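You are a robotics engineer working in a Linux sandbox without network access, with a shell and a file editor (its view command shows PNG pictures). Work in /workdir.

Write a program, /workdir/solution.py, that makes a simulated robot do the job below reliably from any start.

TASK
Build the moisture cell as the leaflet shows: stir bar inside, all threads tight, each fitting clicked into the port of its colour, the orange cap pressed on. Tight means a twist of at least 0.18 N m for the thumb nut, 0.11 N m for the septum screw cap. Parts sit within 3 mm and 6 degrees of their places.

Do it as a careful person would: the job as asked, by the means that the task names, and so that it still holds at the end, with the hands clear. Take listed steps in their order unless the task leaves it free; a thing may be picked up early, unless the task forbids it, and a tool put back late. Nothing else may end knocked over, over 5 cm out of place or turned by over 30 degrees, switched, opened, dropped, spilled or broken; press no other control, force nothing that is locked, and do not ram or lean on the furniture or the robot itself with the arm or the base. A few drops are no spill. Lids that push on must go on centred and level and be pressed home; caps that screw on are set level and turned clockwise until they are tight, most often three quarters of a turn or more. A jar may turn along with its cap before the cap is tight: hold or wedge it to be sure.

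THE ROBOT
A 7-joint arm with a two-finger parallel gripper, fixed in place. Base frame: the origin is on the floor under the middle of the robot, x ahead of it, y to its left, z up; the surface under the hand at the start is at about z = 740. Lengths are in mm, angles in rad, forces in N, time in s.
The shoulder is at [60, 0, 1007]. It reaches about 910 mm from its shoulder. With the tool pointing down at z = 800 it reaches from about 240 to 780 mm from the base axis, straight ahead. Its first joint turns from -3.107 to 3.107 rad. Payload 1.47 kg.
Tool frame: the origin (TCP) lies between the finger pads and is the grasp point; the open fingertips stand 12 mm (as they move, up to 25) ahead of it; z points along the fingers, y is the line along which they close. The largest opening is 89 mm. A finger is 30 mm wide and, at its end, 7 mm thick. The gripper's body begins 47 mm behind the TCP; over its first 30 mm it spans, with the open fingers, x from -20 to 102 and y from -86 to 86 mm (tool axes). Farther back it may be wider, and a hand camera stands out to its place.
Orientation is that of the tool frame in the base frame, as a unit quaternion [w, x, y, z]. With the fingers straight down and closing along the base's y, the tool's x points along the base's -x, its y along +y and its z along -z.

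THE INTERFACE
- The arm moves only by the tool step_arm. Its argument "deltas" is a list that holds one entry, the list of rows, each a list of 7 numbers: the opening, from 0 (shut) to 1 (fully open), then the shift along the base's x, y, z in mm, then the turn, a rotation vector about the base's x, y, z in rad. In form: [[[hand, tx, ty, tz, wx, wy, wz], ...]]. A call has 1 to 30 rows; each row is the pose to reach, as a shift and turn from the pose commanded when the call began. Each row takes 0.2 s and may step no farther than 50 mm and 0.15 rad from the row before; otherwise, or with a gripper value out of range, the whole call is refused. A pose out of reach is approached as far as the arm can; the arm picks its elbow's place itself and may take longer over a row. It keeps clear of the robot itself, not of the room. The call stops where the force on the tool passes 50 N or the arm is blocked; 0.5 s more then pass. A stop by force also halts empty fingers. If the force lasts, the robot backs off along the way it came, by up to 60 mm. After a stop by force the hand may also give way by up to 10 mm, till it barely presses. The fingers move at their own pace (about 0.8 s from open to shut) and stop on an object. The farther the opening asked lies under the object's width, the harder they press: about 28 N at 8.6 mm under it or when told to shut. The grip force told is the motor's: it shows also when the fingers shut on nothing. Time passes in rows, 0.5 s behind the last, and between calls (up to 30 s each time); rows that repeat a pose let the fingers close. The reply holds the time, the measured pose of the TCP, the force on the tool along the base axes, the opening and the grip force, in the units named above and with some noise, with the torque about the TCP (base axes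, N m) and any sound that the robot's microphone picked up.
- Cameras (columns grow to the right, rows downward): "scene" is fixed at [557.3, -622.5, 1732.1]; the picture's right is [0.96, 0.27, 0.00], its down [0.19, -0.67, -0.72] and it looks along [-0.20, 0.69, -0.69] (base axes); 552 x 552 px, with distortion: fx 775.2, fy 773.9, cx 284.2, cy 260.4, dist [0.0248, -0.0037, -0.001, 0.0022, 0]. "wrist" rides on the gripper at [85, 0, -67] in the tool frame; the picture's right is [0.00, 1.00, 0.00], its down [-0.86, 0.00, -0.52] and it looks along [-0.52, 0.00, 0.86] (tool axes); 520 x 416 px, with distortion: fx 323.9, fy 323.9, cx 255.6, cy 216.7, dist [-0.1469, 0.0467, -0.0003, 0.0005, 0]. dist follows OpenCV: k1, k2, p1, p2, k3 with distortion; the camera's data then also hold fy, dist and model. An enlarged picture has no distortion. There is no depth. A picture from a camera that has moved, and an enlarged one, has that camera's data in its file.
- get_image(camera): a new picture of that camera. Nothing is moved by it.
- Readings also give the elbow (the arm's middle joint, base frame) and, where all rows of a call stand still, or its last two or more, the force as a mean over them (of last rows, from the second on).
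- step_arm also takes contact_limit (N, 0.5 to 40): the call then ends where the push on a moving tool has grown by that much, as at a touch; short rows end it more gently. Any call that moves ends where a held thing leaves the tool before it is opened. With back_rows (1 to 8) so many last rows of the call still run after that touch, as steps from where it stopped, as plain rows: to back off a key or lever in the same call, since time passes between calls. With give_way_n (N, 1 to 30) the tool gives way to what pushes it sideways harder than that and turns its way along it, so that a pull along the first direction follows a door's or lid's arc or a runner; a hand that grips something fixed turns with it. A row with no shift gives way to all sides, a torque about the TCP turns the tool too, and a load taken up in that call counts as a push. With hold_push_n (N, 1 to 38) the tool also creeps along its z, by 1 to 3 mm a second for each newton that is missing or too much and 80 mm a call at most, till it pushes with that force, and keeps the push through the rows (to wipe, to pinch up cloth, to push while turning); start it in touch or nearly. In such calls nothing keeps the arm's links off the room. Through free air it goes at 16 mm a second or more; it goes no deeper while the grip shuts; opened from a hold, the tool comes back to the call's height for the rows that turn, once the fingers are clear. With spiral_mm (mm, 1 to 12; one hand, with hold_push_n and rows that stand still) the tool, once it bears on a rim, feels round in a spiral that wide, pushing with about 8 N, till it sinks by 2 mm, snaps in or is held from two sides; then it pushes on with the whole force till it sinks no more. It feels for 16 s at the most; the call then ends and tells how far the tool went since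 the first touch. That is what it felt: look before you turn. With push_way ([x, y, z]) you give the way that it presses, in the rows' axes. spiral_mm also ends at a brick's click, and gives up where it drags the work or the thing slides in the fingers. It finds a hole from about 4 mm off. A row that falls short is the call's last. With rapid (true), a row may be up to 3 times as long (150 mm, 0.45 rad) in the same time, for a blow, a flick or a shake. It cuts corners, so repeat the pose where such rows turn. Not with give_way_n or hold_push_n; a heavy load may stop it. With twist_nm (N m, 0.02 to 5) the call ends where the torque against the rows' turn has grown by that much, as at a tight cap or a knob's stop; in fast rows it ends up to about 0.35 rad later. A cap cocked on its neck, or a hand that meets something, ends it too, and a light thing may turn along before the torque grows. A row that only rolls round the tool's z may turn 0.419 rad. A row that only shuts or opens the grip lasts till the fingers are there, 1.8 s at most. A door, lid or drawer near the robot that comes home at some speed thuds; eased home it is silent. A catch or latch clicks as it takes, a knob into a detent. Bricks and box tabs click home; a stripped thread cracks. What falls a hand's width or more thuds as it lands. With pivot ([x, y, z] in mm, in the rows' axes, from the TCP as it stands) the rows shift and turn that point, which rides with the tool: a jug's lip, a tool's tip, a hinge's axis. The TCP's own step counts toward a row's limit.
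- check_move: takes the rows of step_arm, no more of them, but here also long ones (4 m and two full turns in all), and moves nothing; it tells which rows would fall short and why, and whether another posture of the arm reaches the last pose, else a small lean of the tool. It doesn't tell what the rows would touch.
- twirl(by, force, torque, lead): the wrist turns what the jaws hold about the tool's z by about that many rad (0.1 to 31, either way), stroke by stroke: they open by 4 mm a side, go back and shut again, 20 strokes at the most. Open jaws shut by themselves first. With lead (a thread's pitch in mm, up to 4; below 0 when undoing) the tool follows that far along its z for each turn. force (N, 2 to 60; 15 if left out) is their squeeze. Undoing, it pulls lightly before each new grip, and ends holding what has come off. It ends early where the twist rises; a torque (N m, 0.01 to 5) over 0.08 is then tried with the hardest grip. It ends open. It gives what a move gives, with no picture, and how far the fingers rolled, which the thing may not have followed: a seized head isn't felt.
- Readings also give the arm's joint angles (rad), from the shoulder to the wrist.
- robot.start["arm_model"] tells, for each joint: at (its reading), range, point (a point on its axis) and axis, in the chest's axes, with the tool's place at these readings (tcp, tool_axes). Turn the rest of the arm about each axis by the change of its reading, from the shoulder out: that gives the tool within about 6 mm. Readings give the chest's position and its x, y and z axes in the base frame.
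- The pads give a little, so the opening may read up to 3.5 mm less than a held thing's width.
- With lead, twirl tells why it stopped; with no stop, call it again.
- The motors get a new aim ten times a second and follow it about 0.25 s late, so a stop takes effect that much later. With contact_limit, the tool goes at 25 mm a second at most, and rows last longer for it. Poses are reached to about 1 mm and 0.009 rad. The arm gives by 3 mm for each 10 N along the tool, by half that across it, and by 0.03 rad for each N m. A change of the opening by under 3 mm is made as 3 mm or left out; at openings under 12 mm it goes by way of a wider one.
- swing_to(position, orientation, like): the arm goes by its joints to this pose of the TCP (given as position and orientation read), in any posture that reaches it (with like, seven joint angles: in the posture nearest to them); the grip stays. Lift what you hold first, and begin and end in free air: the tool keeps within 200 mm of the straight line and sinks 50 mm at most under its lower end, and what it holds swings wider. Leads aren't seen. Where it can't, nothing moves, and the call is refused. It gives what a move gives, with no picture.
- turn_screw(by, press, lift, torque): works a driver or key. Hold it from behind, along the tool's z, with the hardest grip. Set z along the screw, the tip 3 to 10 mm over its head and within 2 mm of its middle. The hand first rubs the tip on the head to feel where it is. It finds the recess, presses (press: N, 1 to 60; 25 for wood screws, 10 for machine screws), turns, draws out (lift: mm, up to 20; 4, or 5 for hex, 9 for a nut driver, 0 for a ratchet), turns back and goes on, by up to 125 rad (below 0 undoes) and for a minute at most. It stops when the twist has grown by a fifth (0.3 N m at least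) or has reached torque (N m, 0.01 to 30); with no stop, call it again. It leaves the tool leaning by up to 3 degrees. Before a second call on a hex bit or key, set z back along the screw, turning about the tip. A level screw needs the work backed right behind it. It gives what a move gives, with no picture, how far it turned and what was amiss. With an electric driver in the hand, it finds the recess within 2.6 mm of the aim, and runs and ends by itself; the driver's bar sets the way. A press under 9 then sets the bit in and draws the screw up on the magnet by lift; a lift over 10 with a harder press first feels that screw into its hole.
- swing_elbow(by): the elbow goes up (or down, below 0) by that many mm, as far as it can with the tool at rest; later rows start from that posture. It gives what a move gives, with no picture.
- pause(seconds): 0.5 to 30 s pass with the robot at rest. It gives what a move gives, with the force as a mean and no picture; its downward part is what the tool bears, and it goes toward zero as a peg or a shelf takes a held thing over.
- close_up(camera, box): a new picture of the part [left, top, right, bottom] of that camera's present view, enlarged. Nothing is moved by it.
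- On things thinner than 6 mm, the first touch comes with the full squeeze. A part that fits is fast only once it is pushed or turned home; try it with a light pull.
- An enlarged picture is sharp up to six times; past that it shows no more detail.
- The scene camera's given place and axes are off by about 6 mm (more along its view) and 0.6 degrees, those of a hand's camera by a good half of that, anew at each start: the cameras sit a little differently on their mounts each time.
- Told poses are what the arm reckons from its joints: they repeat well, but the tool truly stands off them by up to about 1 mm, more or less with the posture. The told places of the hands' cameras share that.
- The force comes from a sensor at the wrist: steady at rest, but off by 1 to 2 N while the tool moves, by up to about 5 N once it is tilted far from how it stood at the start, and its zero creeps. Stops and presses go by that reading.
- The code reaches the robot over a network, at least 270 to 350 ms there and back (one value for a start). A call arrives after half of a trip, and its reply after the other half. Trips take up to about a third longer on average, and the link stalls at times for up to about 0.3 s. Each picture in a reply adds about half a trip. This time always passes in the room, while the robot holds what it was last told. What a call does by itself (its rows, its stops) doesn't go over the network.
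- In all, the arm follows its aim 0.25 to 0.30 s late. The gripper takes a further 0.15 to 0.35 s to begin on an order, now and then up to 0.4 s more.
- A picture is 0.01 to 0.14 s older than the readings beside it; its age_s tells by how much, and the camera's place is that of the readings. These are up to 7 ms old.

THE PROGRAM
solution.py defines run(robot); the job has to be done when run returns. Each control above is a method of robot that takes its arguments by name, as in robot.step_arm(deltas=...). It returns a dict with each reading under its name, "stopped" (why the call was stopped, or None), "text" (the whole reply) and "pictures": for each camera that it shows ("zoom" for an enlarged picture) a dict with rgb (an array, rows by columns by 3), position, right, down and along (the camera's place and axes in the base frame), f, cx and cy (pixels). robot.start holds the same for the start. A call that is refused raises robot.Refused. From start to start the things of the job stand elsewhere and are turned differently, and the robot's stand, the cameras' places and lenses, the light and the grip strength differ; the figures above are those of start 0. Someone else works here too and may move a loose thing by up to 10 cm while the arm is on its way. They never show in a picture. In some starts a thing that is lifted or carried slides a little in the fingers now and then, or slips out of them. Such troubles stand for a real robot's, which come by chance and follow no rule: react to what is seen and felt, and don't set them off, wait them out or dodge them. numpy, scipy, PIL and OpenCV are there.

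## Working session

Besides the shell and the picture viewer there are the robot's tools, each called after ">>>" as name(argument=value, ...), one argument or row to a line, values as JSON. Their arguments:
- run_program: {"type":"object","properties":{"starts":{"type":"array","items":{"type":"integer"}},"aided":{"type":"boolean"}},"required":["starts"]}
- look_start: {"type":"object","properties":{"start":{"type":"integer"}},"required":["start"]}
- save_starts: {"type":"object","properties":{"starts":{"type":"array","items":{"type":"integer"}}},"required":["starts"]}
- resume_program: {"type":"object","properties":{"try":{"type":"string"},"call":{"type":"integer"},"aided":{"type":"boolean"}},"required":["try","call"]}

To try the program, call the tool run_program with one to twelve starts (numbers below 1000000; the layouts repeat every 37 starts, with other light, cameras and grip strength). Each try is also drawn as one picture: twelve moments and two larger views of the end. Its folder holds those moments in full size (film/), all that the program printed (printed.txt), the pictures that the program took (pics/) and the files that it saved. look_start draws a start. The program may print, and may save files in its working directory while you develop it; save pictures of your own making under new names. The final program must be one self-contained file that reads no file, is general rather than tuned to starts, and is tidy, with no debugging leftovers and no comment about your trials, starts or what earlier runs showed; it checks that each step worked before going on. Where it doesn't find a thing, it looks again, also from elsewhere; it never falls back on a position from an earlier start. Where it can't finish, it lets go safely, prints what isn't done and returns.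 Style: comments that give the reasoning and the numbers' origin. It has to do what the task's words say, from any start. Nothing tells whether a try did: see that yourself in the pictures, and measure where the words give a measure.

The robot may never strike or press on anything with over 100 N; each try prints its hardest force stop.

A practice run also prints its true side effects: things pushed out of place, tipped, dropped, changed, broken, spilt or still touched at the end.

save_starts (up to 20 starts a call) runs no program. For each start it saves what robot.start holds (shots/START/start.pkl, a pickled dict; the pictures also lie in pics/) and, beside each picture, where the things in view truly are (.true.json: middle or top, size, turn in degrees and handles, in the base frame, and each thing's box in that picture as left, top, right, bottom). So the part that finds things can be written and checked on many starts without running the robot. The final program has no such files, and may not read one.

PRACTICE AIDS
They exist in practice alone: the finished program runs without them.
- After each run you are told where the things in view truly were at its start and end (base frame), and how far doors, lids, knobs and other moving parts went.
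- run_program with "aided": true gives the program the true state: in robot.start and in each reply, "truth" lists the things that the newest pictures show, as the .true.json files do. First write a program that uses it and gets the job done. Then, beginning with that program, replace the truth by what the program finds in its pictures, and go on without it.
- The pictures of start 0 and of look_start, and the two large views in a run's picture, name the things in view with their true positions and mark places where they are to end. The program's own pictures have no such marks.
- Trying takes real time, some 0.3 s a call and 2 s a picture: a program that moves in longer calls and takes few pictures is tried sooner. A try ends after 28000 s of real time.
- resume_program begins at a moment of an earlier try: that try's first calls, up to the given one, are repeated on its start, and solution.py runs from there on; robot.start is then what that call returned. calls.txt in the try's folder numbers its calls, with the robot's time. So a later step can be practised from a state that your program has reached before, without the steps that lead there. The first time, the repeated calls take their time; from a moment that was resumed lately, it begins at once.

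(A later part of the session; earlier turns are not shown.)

```bash
cd /workdir; cat src/30_kit* src/40_arm*
```

```text
# ---------------------------------------------------------------- the kit
# Sizes are in mm, measured on the parts in calibrated close-ups. A part's z is its axis and
# its origin the middle of the end that is lowest in the finished cell.

class Kind:
    """A sort of thing.

    bands: its coloured faces, the most telling colour first.
    grip: width, lowest and highest point of the stretch that the pads may take.
    rests: the ways in which it is looked for on the bench.
    period: the turn about its axis after which it looks the same; 0 if it is round."""

    def __init__(self, name, solids, bands=(), grip=None, rests=('upright',), period=0.0):
        self.name, self.solids, self.grip, self.rests, self.period = name, solids, grip, rests, period
        self.skin = [np.concatenate(column) for column in zip(*bands)]
        corners = np.vstack([solid.corners() for solid in solids])
        self.hull = Block(*zip(corners.min(0), corners.max(0)))
        self.middle = self.hull.middle
        self.height = corners[:, 2].max()
        self.radius = np.abs(corners[:, :2]).max()


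class Thing:
    """One object in the room; its pose is None while its place is unknown."""

    def __init__(self, kind, pose=None):
        self.kind, self.pose = kind, pose

    @property
    def middle(self):
        return self.pose(self.kind.middle)


def band(colour, first, last, at=(0, 0, 0)):
    """Spots of one colour on a round face that runs between two (height, radius)."""
    rings = np.linspace(first, last, 2 + int(math.dist(first, last) / 9))
    spots = np.array([heading(a) * r + UP * h + at for h, r in rings for a in np.arange(10) * math.pi / 5])
    return np.full(len(spots), colour), spots


def mark(h, r, x=0.0, y=0.0):
    """A circle that shows in pictures but hides nothing: the rim of a hole."""
    return Lathe([(h, r)], at=(x, y, 0), clear=True)


def stand(name, half_length, height, hole, hole_places):
    solids = [Block((-half_length, half_length), (-28, 28), (0, 3)),
              Block((-half_length, half_length), (-20, 20), (3, height))]
    bands = [band('pale', (height, 12), (height, 15), EX * x) for x in (18 - half_length, half_length - 18)]
    return Kind(name, solids + [mark(height, hole, x) for x in hole_places], bands, period=math.pi)


PLUG = [(0, 3.3), (2, 5), (9, 5), (11, 5), (16, 5)]
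PLUG_LENGTH = 16.0


def fitting(name, colour, tail=0.0, tail_radius=0.0, nub=False):
    """A ribbed head (16 across, 34 long) over a plug with a black ring, and a tail under that."""
    shape = PLUG + [(16, 8.05), (49, 8.05), (50, 7.1)] + ([(50, 4), (56, 4)] if nub else [])
    shape = ([(0, tail_radius), (tail, tail_radius)] if tail else []) + [(h + tail, r) for h, r in shape]
    bands = [band(colour, (tail + 19, 8.05), (tail + 47, 8.05)),
             band('light', (tail + 56, 2), (tail + 56, 1)) if nub else band(colour, (tail + 50, 5), (tail + 50, 2))]
    rests = ('racked', 'lying') if tail else ('lying', 'upright', 'inverted')
    return Kind(name, [Lathe(shape)], bands, (16.1, tail + 16, tail + 49), rests)


STUDS = [np.array([x, 20.0, 0.0]) for x in (-64, 64)]
BASE_TOP, STUD_SHOULDER, STUD_TOP = 35.0, 110.0, 129.2
BASE_SINK = 0.5  # a fit of the ring and the studs puts the base this much higher than a touch does
BASE_MARKS = [Lathe([(BASE_TOP, 33.9), (45.5, 33.9)], [(BASE_TOP, 28.9), (43.5, 28.9), (45.5, 30.9)])] + [
    Lathe([(BASE_TOP, 5.95), (STUD_SHOULDER, 5.95), (STUD_SHOULDER, 2.95), (STUD_TOP - 1, 2.95), (STUD_TOP, 2)],
          at=stud) for stud in STUDS]
BASE = Kind('base', [Block((-85, 85), (-60, 60), (0, BASE_TOP - BASE_SINK)), Block((-101, 101), (-10, 10), (0, 3))]
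            + BASE_MARKS, [band('blue', (45, 31), (45, 32))], period=2 * math.pi)

# The five ports stand on a circle of 28 mm, counter-clockwise from the side of the stud holes.
LID_TOP, PORT_TOP, NECK_TOP = 10.0, 18.0, 28.0
PORTS = {colour: heading(math.radians(90 + 72 * k)) * 28
         for k, colour in enumerate(('orange', 'black', 'green', 'yellow', 'blue'))}
LID = Kind('lid', [Block((-78, 78), (-50, 50), (0, LID_TOP)),
                   Lathe([(LID_TOP, 8), (NECK_TOP - 1, 8), (NECK_TOP, 7)], [(NECK_TOP - 1.2, 4.25), (NECK_TOP, 5.6)])]
           + [Lathe([(LID_TOP, 8.35), (PORT_TOP, 8.35)], [(PORT_TOP - 1.5, 5.05), (PORT_TOP, 6.65)], port)
              for port in PORTS.values()]
           + [mark(LID_TOP, 3.5, *stud[:2]) for stud in STUDS],
           [band(colour, (PORT_TOP, 7), (PORT_TOP, 7.2), PORTS[colour])
            for colour in ('green', 'yellow', 'blue', 'orange', 'black')],
           (16, PORT_TOP - 0.2, NECK_TOP - 1), period=2 * math.pi)

GLASS_FLOOR = 4.0
ANY_WAY = ('upright', 'inverted', 'lying')
# What shows through the glass is bent, so it counts as opaque; the rim at 49.7 is its blue line.
GLASS = Kind('glass cell', [Lathe([(0, 27), (16, 27), (34.2, 42), (49.7, 42), (72, 42)],
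                                  [(6, 23.5), (17.8, 23.5), (34, 38.5), (72, 38.5)])], grip=(84, 42.8, 72))
# Many a bright edge looks like the bar, so the darker ground on all its sides counts as well.
BAR_GROUND = np.array([(0, y, h) for y in (-9, 9) for h in np.linspace(-3, 28, 7)] + [(0, 0, -6), (0, 0, 31)] * 3)
BAR = Kind('stir bar', [Lathe([(0.1, 1), (1.2, 2.9), (4, 4), (21, 4), (23.8, 2.9), (24.9, 1)], smooth=True)],
           [band('white', (3.5, 4), (21.5, 4)), (np.full(len(BAR_GROUND), 'dim'), BAR_GROUND)], (8, 3, 22), ('lying',))
RING = Kind('seal ring', [Lathe([(0, 46.5), (12, 46.5)], [(0, 43), (9, 43), (9, 38), (12, 38)])],
            [band('brick', (12, 41), (12, 44))], (11.6, 4.8, 12))
NUT = Kind('thumb nut', [Lathe([(0, 7.75), (5, 7.75), (5, 13.05), (16, 13.05)], [(0, 3.3), (16, 3.3)])],
           [band('dark', (16, 10.5), (16, 6)), band('black', (7, 13.05), (14, 13.05)),
            band('dark', (5, 9), (5, 11))], (26.2, 6.8, 16), ANY_WAY)
SEPTUM = Kind('septum', [Lathe([(0, 3.5), (0.7, 4.2), (8, 4.2), (8, 7.5), (16, 7.5), (17, 6.5)])],
              [band('red', (10, 7.5), (15, 7.5)), band('red', (17, 5), (17, 2)), band('red', (2, 4.2), (7, 4.2))],
              (15, 8, 16), ANY_WAY)
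SCREW_CAP = Kind('septum screw cap', [Lathe([(0, 12), (20.5, 12)], [(0, 8.5), (18, 8.5), (18, 4), (20.5, 4)])],
                 [band('light', (20.5, 9.5), (20.5, 6.5)), band('grey', (3, 12), (18, 12)),
                  band('black', (20.5, 2), (20.5, 1))], (24.2, 3.8, 20.5), ANY_WAY)
TUBE = Kind('drying tube', [Lathe(PLUG + [(16, 10.5), (32, 10.5), (66, 10.35)]), mark(66, 8.55)],
            [band('orange', (19, 10.5), (29, 10.5)), band('light', (36, 10.35), (62, 10.35))],
            (20.8, 16, 66), ('lying', 'upright', 'inverted'))
SIEVE = Kind('sieve cartridge', [Lathe([(0.8, 8), (5.8, 8), (51.8, 8), (56.8, 8)])],
             [band('tan', (9, 8), (49, 8)), band('tan', (56.8, 5.5), (56.8, 2))], (16, 46.5, 57), ('upright', 'lying'))
CAP = Kind('orange cap', [Lathe([(0, 13.5), (25, 13.5)])],
           [band('orange', (3, 13.5), (22, 13.5)), band('orange', (25, 11), (25, 3))], (27, 3.8, 25), ANY_WAY)
STOPPER = fitting('port stopper', 'yellow')
ELECTRODE = fitting('electrode', 'black', 36, 3, nub=True)
DRAIN = fitting('drain tube', 'green', 36, 2)
DOSER = fitting('dosing tip', 'blue', 36, 2)

# In the order in which they are looked for: what is found can't be mistaken for a later, plainer part.
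PARTS = [LID, RING, DRAIN, DOSER, ELECTRODE, STOPPER, TUBE, CAP, SIEVE, SEPTUM, GLASS, NUT, NUT, SCREW_CAP, BAR]

RACK_TOP = 64.0
STANDS = [stand('rack', 81, RACK_TOP, 8, ()), stand('stopper stand', 66, 28, 5.65, (-30, 30)),
          stand('septum stand', 56, 14, 4.8, (-25, 25)), stand('sieve stand', 28.5, 26, 8.75, (0,))]

# The leaflet is a board 420 wide whose top leans 145 back at a height of 265; its origin is the
# middle of its foot. As an obstacle it is a flight of steps that encloses the board and its prop.
LEAFLET_LEAN = Pose((0, 0, 0), turn(-EX * math.atan2(145, 265)))
LEAFLET_FACE = [Block((-210.5, 210.5), (0, 1), (0, 302))]
LEAFLET = Kind('leaflet', [Block((-212, 212), (h * 145 / 265 - 2, 192), (0, h + 19)) for h in range(0, 265, 19)])


# ---------------------------------------------------------------- the arm

FULL_OPEN = 89.0


class Trouble(Exception):
    """A step went wrong in a way that a fresh attempt may mend."""


def tips_ahead(width):
    """How far the fingertips stand ahead of the TCP: they swing on 55 mm links, from 12 to 25."""
    return math.sqrt(55 ** 2 - (width / 2 - 8.9) ** 2) - 30


def tool_down(p, yaw, pitch=0.0):
    """Fingers down, the camera's side towards `yaw`; a pitch swings the fingers towards that side."""
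    return Pose(p, np.column_stack([heading(yaw), heading(yaw - math.pi / 2), -UP]) @ turn(EY * pitch))


def finger_solids(width):
    tip = tips_ahead(width)
    return [block for side in (-1, 1) for block in (
        Block((-16.5, 16.5), (side * width / 2, side * (width / 2 + 9)), (tip - 45, tip)),
        Block((-16.5, 16.5), (side * (width / 2 + 6), side * (width / 2 + 16)), (tip - 62, tip - 14)),
        Block((-14, 14), (side * (width / 2 + 6), side * (width / 2 + 40)), (tip - 72, tip - 48)))]


def lattice(x, y, z, spacing):
    """Points on the faces of a box."""
    axes = [np.linspace(a, b, max(2, math.ceil(abs(b - a) / spacing) + 1)) for a, b in (x, y, z)]
    points = np.array(list(itertools.product(*axes)))
    return points[((points == points[0]) | (points == points[-1])).any(1)]


# Body, camera, camera bracket and the box on the far side, in tool axes.
HAND_BODY = np.vstack([lattice((-21, 21), (-50, 50), (-85, -47), 13), lattice((-34, 34), (-50, 50), (-155, -95), 20),
                       lattice((68, 108), (-15, 15), (-100, -54), 13), lattice((35, 68), (-7, 7), (-140, -100), 14),
                       lattice((-64, -30), (-21, 21), (-137, -82), 14)])


@functools.cache
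def hand_points(width):
    """Points on the hand at an opening (whole mm), each with the room that it needs round it."""
    tip, points, room = tips_ahead(width), [], []
    for rise in (0, 3, 7, 12, 18, 25, 33, 42, 52, 61):
        # A finger is 7 mm thick at its end and thickens towards its joint; its corners are rounded.
        half = 12.5 if rise == 0 else 15.5
        ring = lattice((-half, half), (width / 2, width / 2 + 7 + 0.42 * rise), (0, 0), 4.5)[::2]
        ring = ring[(np.abs(ring[:, 0]) == half) | (ring[:, 1] == ring[0, 1]) | (ring[:, 1] == ring[-1, 1])
                    | (rise == 0)]
        points.append(ring + UP * (tip - rise))
        room.append(np.full(len(ring), 0.5 + 0.05 * rise))
    joint, elbow = np.array([0, width / 2 + 33, tip - 61]), np.array([0, 58 + 0.33 * width, -52 - 0.3 * width])
    link = np.array([joint + (elbow - joint) * t + EX * x for t in np.linspace(0, 1, 4) for x in (-8, 8)])
    finger = np.vstack(points + [link])
    room = np.concatenate(room + [np.full(len(link), 7.0)])
    return (np.vstack([finger, finger * [1, -1, 1], HAND_BODY]),
            np.concatenate([room, room, np.full(len(HAND_BODY), 7.0)]))


class Linkage:
    """The arm's joints as robot.start describes them; all methods take many postures at once."""

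    def __init__(self, start):
        model, chest = start['arm_model'], np.array(start['chest position'])
        self.at = np.array(model['at'])
        self.low, self.high = np.array(model['range']).T
        self.points, self.axes = np.array(model['point']) + chest, unit(model['axis'])
        self.tool = Pose(model['tcp'] + chest, Rotation.from_matrix(np.transpose(model['tool_axes'])).as_matrix())
        self.shoulder = self.points[1]
        # Past these bends the hand would come near the forearm.
        self.low[5], self.high[5] = max(self.low[5], -1.5), min(self.high[5], 2.3)
        self.shunned = []  # postures to which the robot has refused to swing

    def forward(self, q):
        """Tool axes and places, and the joints' points and axes."""
        R, p = np.tile(np.eye(3), (len(q), 1, 1)), np.zeros((len(q), 3))
        points, axes = [], []
        for k, (point, axis) in enumerate(zip(self.points, self.axes)):
            points.append(R @ point + p)
            axes.append(R @ axis)
            K, a = np.cross(np.eye(3), axis), (q[:, k] - self.at[k])[:, None, None]
            R = R @ (np.eye(3) + np.sin(a) * K + (1 - np.cos(a)) * (K @ K))
            p = points[-1] - R @ point
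        return R @ self.tool.R, R @ self.tool.p + p, np.stack(points, 1), np.stack(axes, 1)

    def inverse(self, poses, seed=None):
        """Elbow-up postures for tool poses, and how awkward each is (infinite if out of reach)."""
        want_R, want_p = np.array([pose.R for pose in poses]), np.array([pose.p for pose in poses])
        if seed is None:
            wrist = want_p - 240 * want_R[:, :, 2] - self.shoulder
            q = np.tile([0, 0, 0, 1.7, 0, 1.3, 0.0], (len(poses), 1))
            q[:, 0] = np.arctan2(wrist[:, 1], wrist[:, 0])
            # Roll the hand as it would be rolled after standing the wanted pose upright.
            level = [shortest_turn(pose.axis, -UP) @ pose.R[:, 0] for pose in poses]
            q[:, 6] = wrap(q[:, 0] - [bearing(x) for x in level])
            q[:, 5] -= 1.2 * (want_R[:, :2, 2] * unit(wrist[:, :2])).sum(1)
        else:
            q = np.tile(np.array(seed, float), (len(poses), 1))
        for k in range(45):
            q = np.clip(q, self.low + 0.06, self.high - 0.06)
            R, p, points, axes = self.forward(q)
            # Lengths count in units of 300 mm, to weigh about as much as angles.
            miss = np.hstack([(want_p - p) / 300, Rotation.from_matrix(want_R @ R.transpose(0, 2, 1)).as_rotvec()])
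            J = np.concatenate([np.cross(axes, p[:, None] - points) / 300, axes], 2).transpose(0, 2, 1)
            wish = (np.maximum(self.low + 0.35 - q, 0) - np.maximum(q - self.high + 0.35, 0)) * 0.8
            if seed is None:
                wish[:, 2] -= 0.25 * q[:, 2]
            wish *= k < 35
            grown = J @ J.transpose(0, 2, 1) + np.eye(6) * (0.02 if k < 12 else 0.001)
            step = wish + (J.transpose(0, 2, 1) @ np.linalg.solve(grown, miss[..., None] - J @ wish[..., None]))[..., 0]
            q = q + step * np.minimum(1, 0.4 / np.maximum(np.abs(step).max(1, keepdims=True), 1e-9))
        room = np.minimum(q - self.low, self.high - q).min(1)
        weakest = np.linalg.svd(J, compute_uv=False)[:, -1]
        # Awkward are joints near their ends, a stretched arm, and an elbow far back where no camera sees it.
        awkward = (8 * np.maximum(0.4 - room, 0) + 25 * np.maximum(0.22 - weakest, 0) + 0.3 * q[:, 2] ** 2
                   + 0.2 * q[:, 4] ** 2 + 6 * np.maximum(-0.55 - q[:, 1], 0))
        for posture in self.shunned:
            awkward += 6 * (np.abs(q - posture)[:, :6].max(1) < 0.25)
        return q, np.where((np.abs(miss).max(1) < 1e-3) & (room > 0.05) & (q[:, 3] > 0.6), awkward, np.inf)

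    def pose(self, q):
        R, p, _, _ = self.forward(np.array([q]))
        return Pose(p[0], R[0])

    def give(self, q):
        """How far (mm, rad) the tool yields to each N and N m: as the robot's data say, and by another
        1.2 mrad for each N m on a joint. The joints' share sends a tool that is pushed up outward as well."""
        R, p, points, axes = (a[0] for a in self.forward(np.array([q])))
        J = np.hstack([np.cross(axes, p - points) / 1000, axes]).T
        wrist = linalg.block_diag(R @ np.diag([0.15, 0.15, 0.3]) @ R.T, 0.03 * np.eye(3))
        return wrist + np.diag([1.2] * 3 + [0.0012] * 3) @ J @ J.T

    def limbs(self, q):
        """Balls that enclose the wrist, the forearm and the elbow: centres and radii."""
        R, p, points, _ = (a[0] for a in self.forward(np.array([q])))
        wrist = [p - R[:, 2] * back for back in (170, 210, 250)]
        forearm = np.linspace(points[5], points[3], 8)
        return np.vstack([wrist, forearm]), np.array([52] * 3 + [62, 62] + [75] * 6)


class Arm:
    """The robot's controls in terms of poses."""

    def __init__(self, robot):
        self.robot, self.reading = robot, robot.start
        self.linkage = Linkage(robot.start)
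        self.opening = min(FULL_OPEN, self.reading['width'] + 0.5)
        self.lens = View(robot.start['pictures']['wrist'])
        self.camera_in_tool = self.linkage.tool.inverse() * self.lens.told
        self.mount = Pose()
        self.zero = np.zeros(6)
        self.clicked = False  # whether a click has been heard since this was last reset

    def call(self, control, **arguments):
        try:
            reply = getattr(self.robot, control)(**arguments)
        except self.robot.Refused as refusal:
            raise Trouble(f'{control} was refused: {refusal}') from refusal
        if 'position' in reply:
            self.reading = reply
        self.clicked |= any(line.startswith('heard') and ('snap' in line or 'click' in line)
                            for line in reply['text'].splitlines())
        return reply

    @property
    def pose(self):
        w, x, y, z = self.reading['orientation']
        return Pose(self.reading['position'], Rotation.from_quat([x, y, z, w]).as_matrix())

    @property
    def posture(self):
        return np.array(self.reading['joint angles'])

    @property
    def width(self):
        return self.reading['width']

    @property
    def wrench(self):
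        """Force and torque on the tool, over what the sensor read when it was last known to be free."""
        return np.array([*self.reading.get('mean force', self.reading['wrist_force']), *self.reading['torque']]) - self.zero

    def tare(self):
        self.zero = self.zero + self.wrench

    def rows(self, steps, **options):
        """Runs rows of (shift, turn) from the commanded pose; gives why it stopped, or None."""
        hand = self.opening / FULL_OPEN
        return self.call('step_arm', deltas=[[[hand, *map(float, step)] for step in steps]], **options)['stopped']

    def shift(self, shift, rotvec=(0, 0, 0), stride=30.0, **options):
        """A straight move by so much, `stride` mm a row."""
        move = np.concatenate([shift, rotvec])
        count = max(1, math.ceil(norm(shift) / stride), math.ceil(norm(rotvec) / 0.12))
        for first in range(0, count, 30):
            stopped = self.rows([move * (k + 1) / count for k in range(min(30, count - first))], **options)
            if stopped:
                return stopped
        return None

    def move(self, pose, stride=30.0, **options):
        now = self.pose
        return self.shift(pose.p - now.p, rotvec_of(pose.R @ now.R.T), stride, **options)

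    def settle(self, pose, point=(0, 0, 0), within=0.4):
        """Nudges the tool till a point that rides with it stands over its place.

        Each move ends some 0.3 mm off at random, so small misses are averaged rather than chased."""
        for count in (2, 3, 4):
            miss = pose(point) - self.pose(point)
            if norm(miss * [1, 1, 0.4]) < within * count / 2:
                break
            self.shift(miss if norm(miss) > 1.4 else miss / count)

    def bear(self, force, point):
        """Moves the commanded pose so that the tool pushes straight down through a point with a force."""
        wanted = force * np.concatenate([UP, np.cross(point - self.pose.p, UP) / 1000])
        move = self.linkage.give(self.posture) @ (self.wrench - wanted)
        self.shift(move[:3], move[3:], stride=4.0)

    def grip(self, opening):
        self.opening = float(np.clip(opening, 0, FULL_OPEN))
        self.rows(np.zeros((2, 6)))

    def swing(self, q, splits=2):
        """Goes to a posture by the joints. A refused swing is halved: its way may have sagged too far."""
        pose = self.linkage.pose(q)
        x, y, z, w = Rotation.from_matrix(pose.R).as_quat().tolist()
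        try:
            return self.call('swing_to', position=pose.p.tolist(), orientation=[w, x, y, z], like=q.tolist())['stopped']
        except Trouble:
            if not splits:
                self.linkage.shunned.append(q)
                raise
        return self.swing((self.posture + q) / 2, splits - 1) or self.swing(q, splits - 1)

    def camera_at(self, tool):
        return tool * self.camera_in_tool * self.mount

    def viewpoint(self, point, distance, yaw, pitch=0.0):
        """The tool pose that has a point on the camera's axis, at a distance."""
        camera = self.camera_at(tool_down((0, 0, 0), yaw, pitch))
        return tool_down(point - camera.axis * distance - camera.p, yaw, pitch)

    def look(self, points=None, border=0.0):
        """A picture of the hand camera, enlarged to frame some points with a border (mm) if given."""
        if points is None:
            picture = self.call('get_image', camera='wrist')['pictures']['wrist']
        else:
            camera, size = self.camera_at(self.pose), self.lens.size
            pixels = self.lens.project(np.atleast_2d(points), camera)
            pad = border * self.lens.focal[0] / max(camera.local(np.atleast_2d(points))[:, 2].mean(), 50)
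            # Beyond six times an enlargement shows no more detail.
            half = size / 2 * np.clip(((np.ptp(pixels, axis=0) + 2 * pad) / size).max(), 1 / 6, 1)
            centre = np.clip((pixels.min(0) + pixels.max(0)) / 2, half, size - half)
            box = np.round([*(centre - half), *(centre + half)]).astype(int).tolist()
            picture = self.call('close_up', camera='wrist', box=box)['pictures']['zoom']
        # The camera's told place and the tool's differ by a millimetre or so; all is reckoned from the tool's.
        view = View(picture)
        view.tool = Pose(self.pose.p, view.told.R @ self.camera_in_tool.R.T)
        view.told = view.tool * self.camera_in_tool
        view.camera = view.told * self.mount
        view.fingers = [(finger_solids(self.width), view.tool)]
        return view
```

```bash
cd /workdir; cat src/50_bench* src/60_finding*
```

```text
# ---------------------------------------------------------------- the bench and moving over it

BENCH_LEVEL = 740.0


@functools.cache
def husk(kind):
    """Points on the outside of a part, for keeping it clear of other things while it is carried."""
    return np.vstack([solid.edges(np.array([1e4, 0, 0]), 6)[0] for solid in kind.solids])


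class Bench:
    """What is known to stand where."""

    def __init__(self, shoulder):
        self.level = BENCH_LEVEL
        self.base, self.leaflet = Thing(BASE), Thing(LEAFLET)
        self.stands = [Thing(kind) for kind in STANDS]
        self.parts = [Thing(kind) for kind in PARTS]
        self.column = Thing(Kind('robot', [Lathe([(-400, 100), (80, 100)])]), Pose(shoulder))

    def things(self):
        every = [self.base, self.leaflet, self.column, *self.stands, *self.parts]
        return [thing for thing in every if thing.pose is not None]

    def part(self, kind):
        return next(thing for thing in self.parts if thing.kind is kind)

    def gaps(self, points, need, skip=(), enough=40.0):
        """The gaps between balls (centres, radii) and all things but those to skip, up to `enough`."""
        need = np.broadcast_to(need, points.shape[:-1]).ravel()
        cloud = points.reshape(-1, 3)
        gaps = np.full(len(cloud), float(enough))
        for thing in self.things():
            if thing in skip:
                continue
            reach = norm(thing.kind.hull.half) + need.max() + enough
            k = np.flatnonzero(np.abs(cloud[:, 0] - thing.middle[0]) < reach)
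            k = k[np.abs(cloud[k, 1] - thing.middle[1]) < reach]
            if len(k):
                own = thing.pose.local(cloud[k])
                near = thing.kind.hull.distance(own) - need[k] < gaps[k]
                k, own = k[near], own[near]
            for solid in thing.kind.solids if len(k) else ():
                gaps[k] = np.minimum(gaps[k], solid.distance(own) - need[k])
        return gaps.reshape(points.shape[:-1])

    def room(self, points, need, skip=()):
        return float(self.gaps(points, need, skip).min())

    def shapes(self, skip=()):
        return [(thing.kind.solids, thing.pose) for thing in self.things() if thing not in skip]

    def screens(self, eye, point, radius, skip=()):
        """The things that may hide a ball from the eye."""
        line, need = np.linspace(point, eye, 40), np.linspace(radius, 0, 40) + 5
        return [(thing.kind.solids, thing.pose) for thing in self.things() if thing not in skip
                and (thing.kind.hull.distance(thing.pose.local(line)) < need).any()]

    def resting(self, kind, rest, point, yaw):
        """The pose of a thing that rests on the bench with its middle over a point."""
        R = turn(UP * yaw) @ turn(EY * {'lying': math.pi / 2, 'inverted': math.pi}.get(rest, 0))
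        height = {'lying': kind.radius, 'racked': RACK_TOP + kind.middle[2] - kind.grip[1] if kind.grip else 0}
        return Pose([*point[:2], self.level + height.get(rest, kind.middle[2])] - R @ kind.middle, R)


class Pilot:
    """Takes the hand, and what it carries, from place to place without touching anything."""

    def __init__(self, arm, bench):
        self.arm, self.bench, self.linkage = arm, bench, arm.linkage
        self.carried, self.seat = None, None  # the thing in the hand, and its pose in tool axes

    def gap(self, tool, q=None):
        """The least gap between the arm, with its load, and the bench or anything on it."""
        points, need = hand_points(round(self.arm.width))
        if self.carried:
            load = self.seat(husk(self.carried.kind))
            points, need = np.vstack([points, load]), np.concatenate([need, np.zeros(len(load))])
        points = tool(points)
        gap = min(self.bench.room(points, need, (self.carried,)), np.min(points[:, 2] - need) - self.bench.level)
        return gap if q is None else min(gap, self.limb_gap(q))

    def limb_gap(self, q):
        points, need = self.linkage.limbs(q)
        return min(self.bench.room(points, need, (self.carried, self.bench.column)),
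                   np.min(points[:, 2] - need) - self.bench.level)

    def clear_way(self, a, b, margin):
        """Whether the straight way between two postures keeps a margin (mm) all along."""
        # No point of the hand moves by more than these many mm for each radian of a joint.
        length = np.abs(b - a) @ [800, 800, 500, 600, 250, 280, 130]
        return all(self.gap(self.linkage.pose(q), q) >= margin
                   for q in np.linspace(a, b, math.ceil(length / 45) + 2))

    def raised(self, q, lift):
        """The posture with the tool lifted, and drawn in if it is far out; None if there is none."""
        tool = self.linkage.pose(q)
        inward = unit((self.linkage.shoulder - tool.p) * [1, 1, 0])
        postures, awkward = self.linkage.inverse([tool.shifted(UP * lift + inward * pull) for pull in (0, 50, 110)], q)
        return next((posture for posture, cost in zip(postures, awkward) if cost < np.inf), None)

    def headroom(self, tool, margin):
        """How far the tool has to rise to have a margin all round."""
        return next((lift for lift in range(0, 200, 15) if self.gap(tool.shifted(UP * lift)) >= margin), 0)

    def travel(self, goal, posture=None):
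        """Rises straight up till it is clear, swings over, and sinks straight down to the goal."""
        arm = self.arm
        if posture is None:
            (posture,), (awkward,) = self.linkage.inverse([goal])
            if awkward == np.inf:
                raise Trouble('a pose is out of reach')
        lift = self.headroom(arm.pose, 24)
        if lift and arm.shift(UP * lift):
            raise Trouble('the hand met something on its way up')
        drop = self.headroom(goal, 24)
        start, end = arm.posture, self.raised(posture, drop) if drop else posture
        for a, b in itertools.pairwise(self.route(start, posture if end is None else end)):
            # Short swings stay near the way that was checked.
            count = math.ceil(np.max(np.abs(b - a) / [0.9, 0.8, 1.0, 1.0, 1.5, 1.2, 3.2]))
            for q in np.linspace(a, b, count + 1)[1:]:
                if arm.swing(q):
                    raise Trouble('the arm was stopped on its way')
        if norm(goal.p - arm.pose.p) > 2 and arm.move(goal):
            raise Trouble('the hand met something on its way down')

    def route(self, start, end):
        """Postures from start to end between which the arm can swing freely."""
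        margin = min(20, *(self.gap(self.linkage.pose(q), q) - 3 for q in (start, end)))
        lifts = (0, 70, 140, 240)
        lifted = functools.cache(lambda k, lift: self.raised((start, end)[k], lift))
        for first, last in sorted(itertools.product(lifts, lifts), key=sum):
            stops = [start] + [lifted(k, lift) for k, lift in enumerate((first, last)) if lift] + [end]
            if all(q is not None for q in stops) and all(
                    self.clear_way(a, b, margin) for a, b in itertools.pairwise(stops)):
                return stops
        raise Trouble('no clear way was found')

    def go_to_any(self, poses):
        """Goes to the easiest of some tool poses, the earlier ones preferred; tells if one was reached."""
        postures, awkward = self.linkage.inverse(poses)
        for k in np.argsort(awkward + 0.4 * np.arange(len(poses))):
            if awkward[k] < 5 and self.gap(poses[k], postures[k]) > 15:
                with contextlib.suppress(Trouble):
                    self.travel(poses[k], postures[k])
                    return True
        return False


# ---------------------------------------------------------------- finding things

LEVEL_MOVES = freedoms([EX, EY], [UP])


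def peaks(image, size):
    """The pixels where spots about `size` across stand out from their surroundings, clearest first."""
    spots = cv2.GaussianBlur(image, (0, 0), size / 2.8) - 0.8 * cv2.GaussianBlur(image, (0, 0), size)
    rows, columns = np.nonzero((spots >= cv2.dilate(spots, np.ones((int(size * 0.7) | 1,) * 2))) & (spots > 0.015))
    return [np.array([columns[k], rows[k]], float) for k in np.argsort(-spots[rows, columns])[:60]]


def yaws_of(kind, rest):
    """Turns to try, so close that the ends of the thing are never over 3 mm off."""
    period, arm = (2 * math.pi, kind.height / 2) if rest == 'lying' else (kind.period, kind.radius)
    return np.linspace(0, period, max(1, math.ceil(period * arm / 6)), endpoint=False)


def calibrate(views, base):
    """The hand camera's true place on its mount, and the base's pose, from views of its ring and studs."""
    mount_moves, base_moves = freedoms(np.eye(3), np.eye(3) / 10), freedoms(np.eye(3), [UP])
    apparent = []
    for view in views:
        view.camera = view.told
        # The told camera is off by up to 12 mm, so each view first finds the base for itself.
        guesses = [base.shifted(view.camera.axis * depth) for depth in (-8, 0, 8)]
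        pose, _ = search(view, BASE_MARKS, None, guesses, 25, 0.8)
        apparent.append(fit([view], BASE_MARKS, pose, base_moves, (3, 2, 1, 0.6))[0])

    def unpack(x):
        return nudged(Pose(), mount_moves, x[:6], np.zeros(3)), nudged(base, base_moves, x[6:], base.p)

    x = np.zeros(10)
    for reach, softness in ((0.8, 30), (1.5, 0.6), (1.0, 0.6), (0.6, 0.6), (0.4, 0.6)):
        pairs = [match_edges(view, BASE_MARKS, pose, reach) for view, pose in zip(views, apparent)]

        def misfit(y):
            mount, pose = unpack(y)
            return np.concatenate([((view.project(pose(points), view.told * mount) - found) * normals).sum(1)
                                   / view.scale(base.p) for view, (points, found, normals, _) in zip(views, pairs)])

        weights = np.concatenate([pair[3] for pair in pairs])
        for soft in (softness, 0.6):
            x = solve(misfit, x, weights, soft, np.full(10, 0.01))
        mount, pose = unpack(x)
        apparent = [pose] * len(views)
        for view in views:
            view.camera = view.told * mount
    return mount, pose, float(np.average(np.abs(misfit(x)) < 0.6, weights=weights + 0.1))


class Finder:
    """Finds things in wide pictures of the bench."""

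    def __init__(self, bench):
        self.bench = bench
        self.area = None  # the outline of the bench top
        self.mistakes = []  # (kind, point) where a close look did not bear a find out

    def find_base(self, view):
        """The base shows as a blue ring, 68 mm across; the turn comes from its block and studs."""
        best, best_score, level = None, 0.3, self.bench.level
        blobs, count = ndimage.label(ndimage.binary_dilation(view.shade('blue') > 0.3))
        for rows, columns in ndimage.find_objects(blobs):
            point = view.at_height([(columns.start + columns.stop) / 2, (rows.start + rows.stop) / 2], level + 40)
            if 50 < (columns.stop - columns.start) / view.scale(point) < 100:
                poses = [upright([*point[:2], level], yaw) for yaw in np.radians(np.arange(0, 360, 5))]
                pose, score = search(view, BASE.solids, None, poses, 8)
                if score > best_score:
                    best, best_score = fit([view], BASE.solids, pose, LEVEL_MOVES, (5, 3, 2))[0], score
        return best

    def find_leaflet(self, views):
        """The leaflet stands behind the base and faces it."""
        base = self.bench.base.pose
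        view = min(views, key=lambda view: norm((view.eye - base.p)[:2]))
        pose = base * upright([0, 200, 0]) * LEAFLET_LEAN
        for radius, span in ((130, 0.5), (45, 0.15), (12, 0.04)):
            poses = [pose.turned(turn(UP * yaw), pose.p) for yaw in np.linspace(-span, span, 25)]
            pose, _ = search(view, LEAFLET_FACE, None, poses, radius, radius / 25)
        self.bench.leaflet.pose = fit(views, LEAFLET_FACE, pose, LEVEL_MOVES, (4, 2))[0] * LEAFLET_LEAN.inverse()

    def find_area(self, views):
        """Outlines the bench: the patches of plain ground that reach up to the base."""
        base = self.bench.base.pose
        cells = base(np.moveaxis(np.mgrid[-700:700:4, -400:400:4, 0:1], 0, -1)[:, :, 0])
        votes = np.zeros(cells.shape[:2])
        for view in views:
            pixels = view.project(cells)
            u, v = np.moveaxis(np.clip(np.round(pixels), 0, view.size - 1).astype(int), -1, 0)
            _, saturation, brightness = np.moveaxis(view.hsv(1)[v, u], -1, 0)
            open_view = view.shows(pixels) & ~view.covered(view.fingers + self.bench.shapes(), 6)[v, u]
            votes += open_view * np.where((saturation < 0.1) & (np.abs(brightness - 1) < 0.22), 1, -1)
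        patches, _ = ndimage.label(ndimage.binary_opening(votes > 0, iterations=3))
        beside_base = patches[np.linalg.norm(cells - base.p, axis=-1) < 220]
        top = np.isin(patches, beside_base[beside_base > 0])
        self.area = cv2.boxPoints(cv2.minAreaRect(cells[top][:, :2].astype(np.float32)))

    def inside(self, point):
        """How far (mm) a point lies inside the bench's edge."""
        return cv2.pointPolygonTest(self.area, tuple(map(float, point[:2])), True)

    def seeds(self, views, kind):
        """Places worth trying, as (view, point): unexplained spots of the kind's colour and size."""
        size = 2 * min(kind.hull.half[:2])
        z = self.bench.level + min(kind.height, 3 * size)
        found = []
        for view in views:
            image = np.maximum(view.slopes(1).max(0) - 0.15, 0)
            if kind.skin:
                image = image * cv2.dilate(view.shade(kind.skin[0][0]), np.ones((3, 3)))
            image = image * ~view.covered(view.fingers + self.bench.shapes(self.holders(kind)), 2.5)
            scale = view.scale(view.at_height(view.centre, z))
            points = [view.at_height(pixel, z) for pixel in peaks(image, min(size, 16 if kind is LID else 99) * scale)]
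            found += [(view, point) for point in points if self.inside(point) > 0][:6 if kind.period else 12]
        return found

    def holders(self, kind):
        """The things that may take up the same place: the rack and what stands in it."""
        rack = self.bench.stands[0]
        if kind is rack.kind:
            return [part for part in self.bench.parts if 'racked' in part.kind.rests]
        return [rack] if 'racked' in kind.rests else []

    def find(self, thing, views, rests):
        """Looks for a thing in some views, and sets its pose if it is there."""
        kind, size = thing.kind, norm(thing.kind.hull.half)

        def screen(point):
            for view in views:
                view.screens = self.bench.screens(view.eye, point, size)

        rough = []
        for view, point in self.seeds(views, kind):
            screen(point)
            poses = [self.bench.resting(kind, rest, point, self.bench.base.pose.yaw + yaw)
                     for rest in rests for yaw in yaws_of(kind, rest)]
            rough.append(search(view, kind.solids, kind.skin, poses, 6 + 0.55 * size, size / 30))
        best, best_score = None, 0.0
        for pose, _ in sorted(rough, key=lambda found: -found[1])[:6]:
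            screen(pose(kind.middle))
            pose, _ = fit(views, kind.solids, pose, LEVEL_MOVES, (3, 2, 1.5))
            score = evidence(views, kind.solids, kind.skin, pose)
            if score > best_score and self.plausible(kind, pose):
                best, best_score = pose, score
        # Clear glass, and parts that stand half hidden in the rack, show fewer of their edges.
        thing.pose = best if best_score > (0.25 if kind is GLASS or 'racked' in rests else 0.35) else None
        note('find', kind.name, best_score)

    def plausible(self, kind, pose):
        """Whether a thing could be there: on the bench, in no other thing, and not shown wrong before."""
        middle, skip = pose(kind.middle), self.holders(kind)
        return (self.inside(middle) > -12 and self.bench.room(pose(husk(kind)), 0, skip) > -2.5
                and self.bench.room(middle[None], 0, skip) > 2.5
                and not any(other is kind and norm(point - middle) < 12 for other, point in self.mistakes))
```

```bash
cd /workdir; cat src/70_grasps*
```

```text
# ---------------------------------------------------------------- choosing a grasp

SPINS = np.arange(24) * math.pi / 12
RING_WALL = 40.7  # a flat pad bridges 3 mm of the ring's inside, so the jaws' middle lies on this radius


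def lies(pose):
    return abs(pose.axis[2]) < 0.7


def spun(kind, pose):
    """Poses that can't be told from this one; a lying part's have their y level, for the jaws to close along."""
    if kind.period:
        return [pose]
    if not lies(pose):
        return [pose * upright((0, 0, 0), spin) for spin in SPINS]
    level = unit(np.cross(UP, pose.axis))
    poses = [Pose(pose.p, np.column_stack([np.cross(y, pose.axis), y, pose.axis])) for y in (level, -level)]
    return poses + [p * Pose(2 * kind.middle, turn(EY * math.pi)) for p in poses if kind in (BAR, SIEVE)]


class Hold:
    """A way to take a part: the tool's pose in the part's frame, and the width between the pads."""

    def __init__(self, tool, width, cost):
        self.tool, self.width, self.cost = tool, width, cost

    @property
    def coaxial(self):
        return self.tool.axis[2] < -0.999 and norm(self.tool.p[:2]) < 0.5


def pinches(kind, ends):
    """Holds across a part's axis that suit the poses at both ends of a move, the best first.

    Each is given by the tool's tilt against that axis and by the place of the fingertips' middle."""
    width, low, high = kind.grip
    stretch = np.outer(np.arange(low + 0.5, high), UP)
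    tips = np.array([(side, 0, h) for side in range(-15, 16) for h in np.arange(low - 12, high + 12)], float)
    holds = []
    for tilt in np.arange(-16, 16) * math.pi / 16:
        R = tool_down((0, 0, 0), 0, tilt).R
        fits, cost = np.ones(len(tips), bool), 0.0
        for pose in ends:
            down = EX * np.sign(tilt) if lies(pose) else -UP * np.sign(pose.axis[2])
            # The lower corner of the fingertips stays 1.2 mm off the bench, or off what the part goes into.
            floor = kind.radius if lies(pose) else -low if down[2] < 0 else kind.height
            lean = angle_between(R[:, 2], down) if down.any() else math.pi
            fits &= (tips @ down + 14 * abs(R[:, 0] @ down) <= floor - 1.2) & (lean < (1.2 if pose is ends[0] else 1.6))
            cost += 0.8 * lean ** 2 + 0.5 * (lean > 0.1)
        across, _, ahead = np.moveaxis((stretch - tips[fits, None]) @ R, -1, 0)
        # The pads' flat is 26 wide and 36 long; the longer their line of touch, the surer the hold.
        touch = (np.abs(across) < 13) & (ahead < 0) & (ahead > -36)
        length = np.maximum(touch.sum(1), 0.1)
        cost = cost + 14 / length + 0.07 * np.abs((across * touch).sum(1) / length) + 0.01 * (ahead < -25).sum(1)
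        taken = set()
        for tip, price in sorted(zip(tips[fits][length >= 4], cost[length >= 4]), key=lambda pair: pair[1]):
            cell = round(tip[0] / 5), (tip[2] - low) // 5
            if cell not in taken:
                taken.add(cell)
                holds.append(Hold(Pose(tip - R[:, 2] * tips_ahead(width), R), width, price))
    if kind is RING:
        holds = [Hold(hold.tool.shifted(EY * y), width, hold.cost) for hold in holds for y in (RING_WALL, -RING_WALL)
                 if abs(hold.tool(UP * tips_ahead(width))[0]) < 9]
    if kind is LID:
        holds = [Hold(upright((0, 0, 0), spin) * hold.tool, width, hold.cost) for hold in holds for spin in SPINS]
    return sorted(holds, key=lambda hold: hold.cost)


def end_holds(kind):
    """Holds on the two ends of a part that lies where the fingers don't fit beside it."""
    width, holds = 2 * kind.hull.half[2], []
    for way, lean, side, rise in itertools.product((1, -1), (0, 0.25, -0.25), (0, 5, -5, 10, -10), (1.2, 4.2)):
        R = np.column_stack([way * EY, way * UP, EX]) @ turn(EY * lean)
        tip = np.array([kind.radius - rise - 14 * abs(math.sin(lean)), side, kind.middle[2]])
        depth = (tip - kind.middle) @ R[:, 2]
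        if width < FULL_OPEN - 10 and depth > 2.5:
            holds.append(Hold(Pose(tip - R[:, 2] * tips_ahead(width), R), width, 2 + 0.08 * abs(side) + 8 / depth))
    return holds


class Approach:
    """The hand at one end of a move: the part's pose as it is spun for that, the posture and the opening."""

    def __init__(self, pose=None, posture=None, opening=0.0, cost=math.inf):
        self.pose, self.posture, self.opening, self.cost = pose, posture, opening, cost


class Site:
    """One end of a move: a part's pose, the things that the hand may come near there, and the gaps
    beside each pad that are tried, the widest first."""

    def __init__(self, pilot, kind, pose, skip, spares):
        self.pilot, self.pose, self.poses, self.skip, self.spares = pilot, pose, spun(kind, pose), skip, spares
        self.reached = {}
        self.caution = 1.0  # the share of its usual margins that the hand keeps

    def postures(self, hold):
        """Postures and their awkwardness for each spin; holds with one tilt differ too little to matter."""
        key = hold.tool.R.round(2).tobytes(), round(hold.tool.p[1] / 30)
        if key not in self.reached:
            self.reached[key] = self.pilot.linkage.inverse([pose * hold.tool for pose in self.poses])
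        return self.reached[key]

    def tightness(self, tools, opening):
        """The price of coming straight down to each tool pose: infinite where the hand would touch."""
        bench, (points, need) = self.pilot.bench, hand_points(round(opening))
        points, need = np.array([tool(points) for tool in tools]), need * self.caution
        gap = np.where((points[..., 2] - need).min(1) > bench.level - 0.5, 5.0, -1.0)
        for lift in (0, 4, 20, 45):
            free = gap > 0
            if free.any():
                found = bench.gaps(points[free] + UP * lift, need, self.skip, 5).min(1)
                # What lies just under the fingertips does no harm, so only a touch counts at the very end.
                gap[free] = np.minimum(gap[free], found if lift else np.where(found > 0, 5, -1))
        return np.where(gap > 0, 0.12 * (5 - gap) ** 2, np.inf)

    def approach(self, hold, budget=12.0):
        """The cheapest approach with a hold; its cost is infinite if none is within the budget."""
        tools, (postures, awkward) = [pose * hold.tool for pose in self.poses], self.postures(hold)
        best = Approach()
        for spare in self.spares:
            opening, costs = min(hold.width + 2 * spare, FULL_OPEN), awkward + 0.2 * (self.spares[0] - spare)
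            worth = np.flatnonzero(costs < min(budget, best.cost - 0.1))
            if len(worth):
                costs[worth] += self.tightness([tools[k] for k in worth], opening)
            for k in sorted(worth[costs[worth] < min(budget, best.cost)], key=costs.__getitem__):
                (posture,), (exact,) = self.pilot.linkage.inverse([tools[k]], postures[k])
                if exact < awkward[k] + 1.5 and self.pilot.limb_gap(posture) > 0:
                    best = Approach(self.poses[k], posture, opening, costs[k])
                    break
        return best


def source(pilot, thing):
    return Site(pilot, thing.kind, thing.pose, (thing,), (7, 5, 3.5))


def destination(pilot, thing, goal, hosts=()):
    return Site(pilot, thing.kind, goal, (thing, *hosts), (5, 3.2))


def best_hold(holds, start, end, budget=12.0):
    """The cheapest of some holds that works at both sites, with the approach at the first; or None."""
    best = None
    for hold in holds:
        if hold.cost > budget:
            break
        if hold.cost + start.postures(hold)[1].min() + end.postures(hold)[1].min() < budget:
            cost = hold.cost + end.approach(hold, budget - hold.cost).cost
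            taking = start.approach(hold, budget - cost) if cost < budget else Approach()
            if taking.pose:
                best, budget = (hold, taking), cost + taking.cost - 0.25  # only a clear gain is worth more search
    return best


def holds_for(kind, pose, goal):
    """The holds with which a part may be built in: threads are turned about the tool's axis, and the soft ring
    keeps its shape only between upright pads."""
    holds = pinches(kind, (pose, goal))
    if kind in (NUT, SCREW_CAP):
        return [hold for hold in holds if hold.coaxial]
    return [hold for hold in holds if kind is not RING or hold.tool.axis[2] < -0.999]


def free_spots(pilot, finder, thing):
    """Points on the bench in easy reach that have much room round them, the best first."""
    bench, shoulder = pilot.bench, pilot.linkage.shoulder * [1, 1, 0]
    points = np.array([shoulder + heading(a) * r + UP * (bench.level + 10)
                       for r in range(380, 661, 20) for a in np.arange(0, 2 * math.pi, 20 / r)])
    points = points[[finder.inside(point) > thing.kind.radius + 50 for point in points]]
    room = bench.gaps(points, 0, (thing,), 130)
    merit = room - 0.05 * np.linalg.norm(points - thing.middle, axis=1) - 0.1 * np.abs(
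        np.linalg.norm((points - shoulder)[:, :2], axis=1) - 500)
    spots = []
    for k in np.argsort(-merit):
        if room[k] > norm(thing.kind.hull.half[:2]) + 25 and all(norm(points[k] - spot) > 110 for spot in spots):
            spots.append(points[k])
    return spots[:4]


def ways_out(pilot, thing, rest, caution):
    """Holds, each with its approach, by which a part can be lifted and put down to rest so; the best first."""
    kind, start = thing.kind, source(pilot, thing)
    start.caution = caution
    holds = pinches(kind, (thing.pose, pilot.bench.resting(kind, rest, (0, 0), 0)))
    if rest == 'lying' and lies(thing.pose):
        holds += end_holds(kind)
    ways, budget = [], 14.0
    for hold in sorted(holds, key=lambda hold: hold.cost):
        taking = start.approach(hold, budget - hold.cost) if hold.cost < budget else Approach()
        if taking.pose:
            ways.append((hold, taking))
            budget = min(budget, hold.cost + taking.cost + 1.5)
    return sorted(ways, key=lambda way: way[0].cost + way[1].cost)


def parking_rests(thing):
    """How a part may be put down. One that is upside down has to be laid on its side first."""
    if not lies(thing.pose):
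        return ('upright',) if thing.pose.axis[2] > 0 else ('lying',)
    return ('upright', 'lying') if thing.kind in (NUT, SCREW_CAP) else ('lying',)


def parking(pilot, finder, thing):
    """The approach to a pose on the open bench from which a part is easy to take, with the hold and the
    approach that lift it from where it is; or None."""
    for caution, rest in itertools.product((1.0, 0.4), parking_rests(thing)):
        ways = ways_out(pilot, thing, rest, caution)[:8]
        for spot in free_spots(pilot, finder, thing) if ways else ():
            # A lying part is easiest to stand up when its lower end points away from the robot.
            inward = bearing(pilot.linkage.shoulder - spot)
            for yaw in inward + np.array([0, 0.7, -0.7, 1.4, -1.4]) if rest == 'lying' else [thing.pose.yaw]:
                pose = pilot.bench.resting(thing.kind, rest, spot, yaw)
                end = destination(pilot, thing, pose)
                for hold, taking in ways:
                    if (placing := end.approach(hold, 2.5)).pose:
                        return placing, hold, taking
    return None


def slides(pilot, finder, thing):
    """Shifts by which a part can be slid over the bench without meeting anything, into the most room first."""
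    bench, points, ranked = pilot.bench, thing.pose(husk(thing.kind)), []
    # A lying part has to be pushed nearly along its axis, or it would roll away.
    ways = [(bearing(thing.pose.axis) + end + askew, abs(askew)) for end in (0, math.pi)
            for askew in (0, 0.2, -0.2, 0.4, -0.4)] if lies(thing.pose) else [(spin, 0) for spin in SPINS]
    for (yaw, askew), distance in itertools.product(ways, (30, 50, 70)):
        shift = heading(yaw) * distance
        path = np.array([points + shift * share for share in np.linspace(0.1, 1, 10)])
        if bench.room(path, 0, (thing,)) > -1.5 and finder.inside(thing.middle + shift) > 40:
            room = np.mean(bench.gaps(path[-1], 0, (thing,), 30))
            ranked.append((0.05 * distance + 10 * askew - room, shift))
    return [shift for _, shift in sorted(ranked, key=lambda pair: pair[0])]


def shoving(pilot, finder, thing):
    """For a part that no grasp can reach: the tool pose of the shut fingers just behind it, its posture, and the
    shift that pushes the part into the open; or None."""
    site, points = source(pilot, thing), thing.pose(husk(thing.kind))
    for shift in slides(pilot, finder, thing):
        way = unit(shift)
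        rear = points[points @ way < np.min(points @ way) + 3].mean(0)
        for lean, side, rise, facing in itertools.product((0, 0.2, -0.2, 0.4, -0.4), (0, 6, -6, 12, -12), (1.2, 4.2), (1, -1)):
            # A finger's back pushes. It slopes, so that the fingers' middle starts 17 mm behind the part.
            R = tool_down((0, 0, 0), bearing(way) + facing * math.pi / 2, lean).R
            tip = rear - way * 17 + np.cross(UP, way) * side
            tip[2] = pilot.bench.level + rise + 14 * abs(math.sin(lean))
            tools = [Pose(tip - R[:, 2] * tips_ahead(0) + shift * share, R) for share in np.linspace(0, 1, 6)]
            if (rear - tip) @ R[:, 2] < 0 and site.tightness(tools, 0).max() < np.inf:
                postures, awkward = pilot.linkage.inverse(tools)
                if awkward.max() < 5 and all(pilot.limb_gap(posture) > 0 for posture in postures):
                    return tools[0], postures[0], shift
    return None
```

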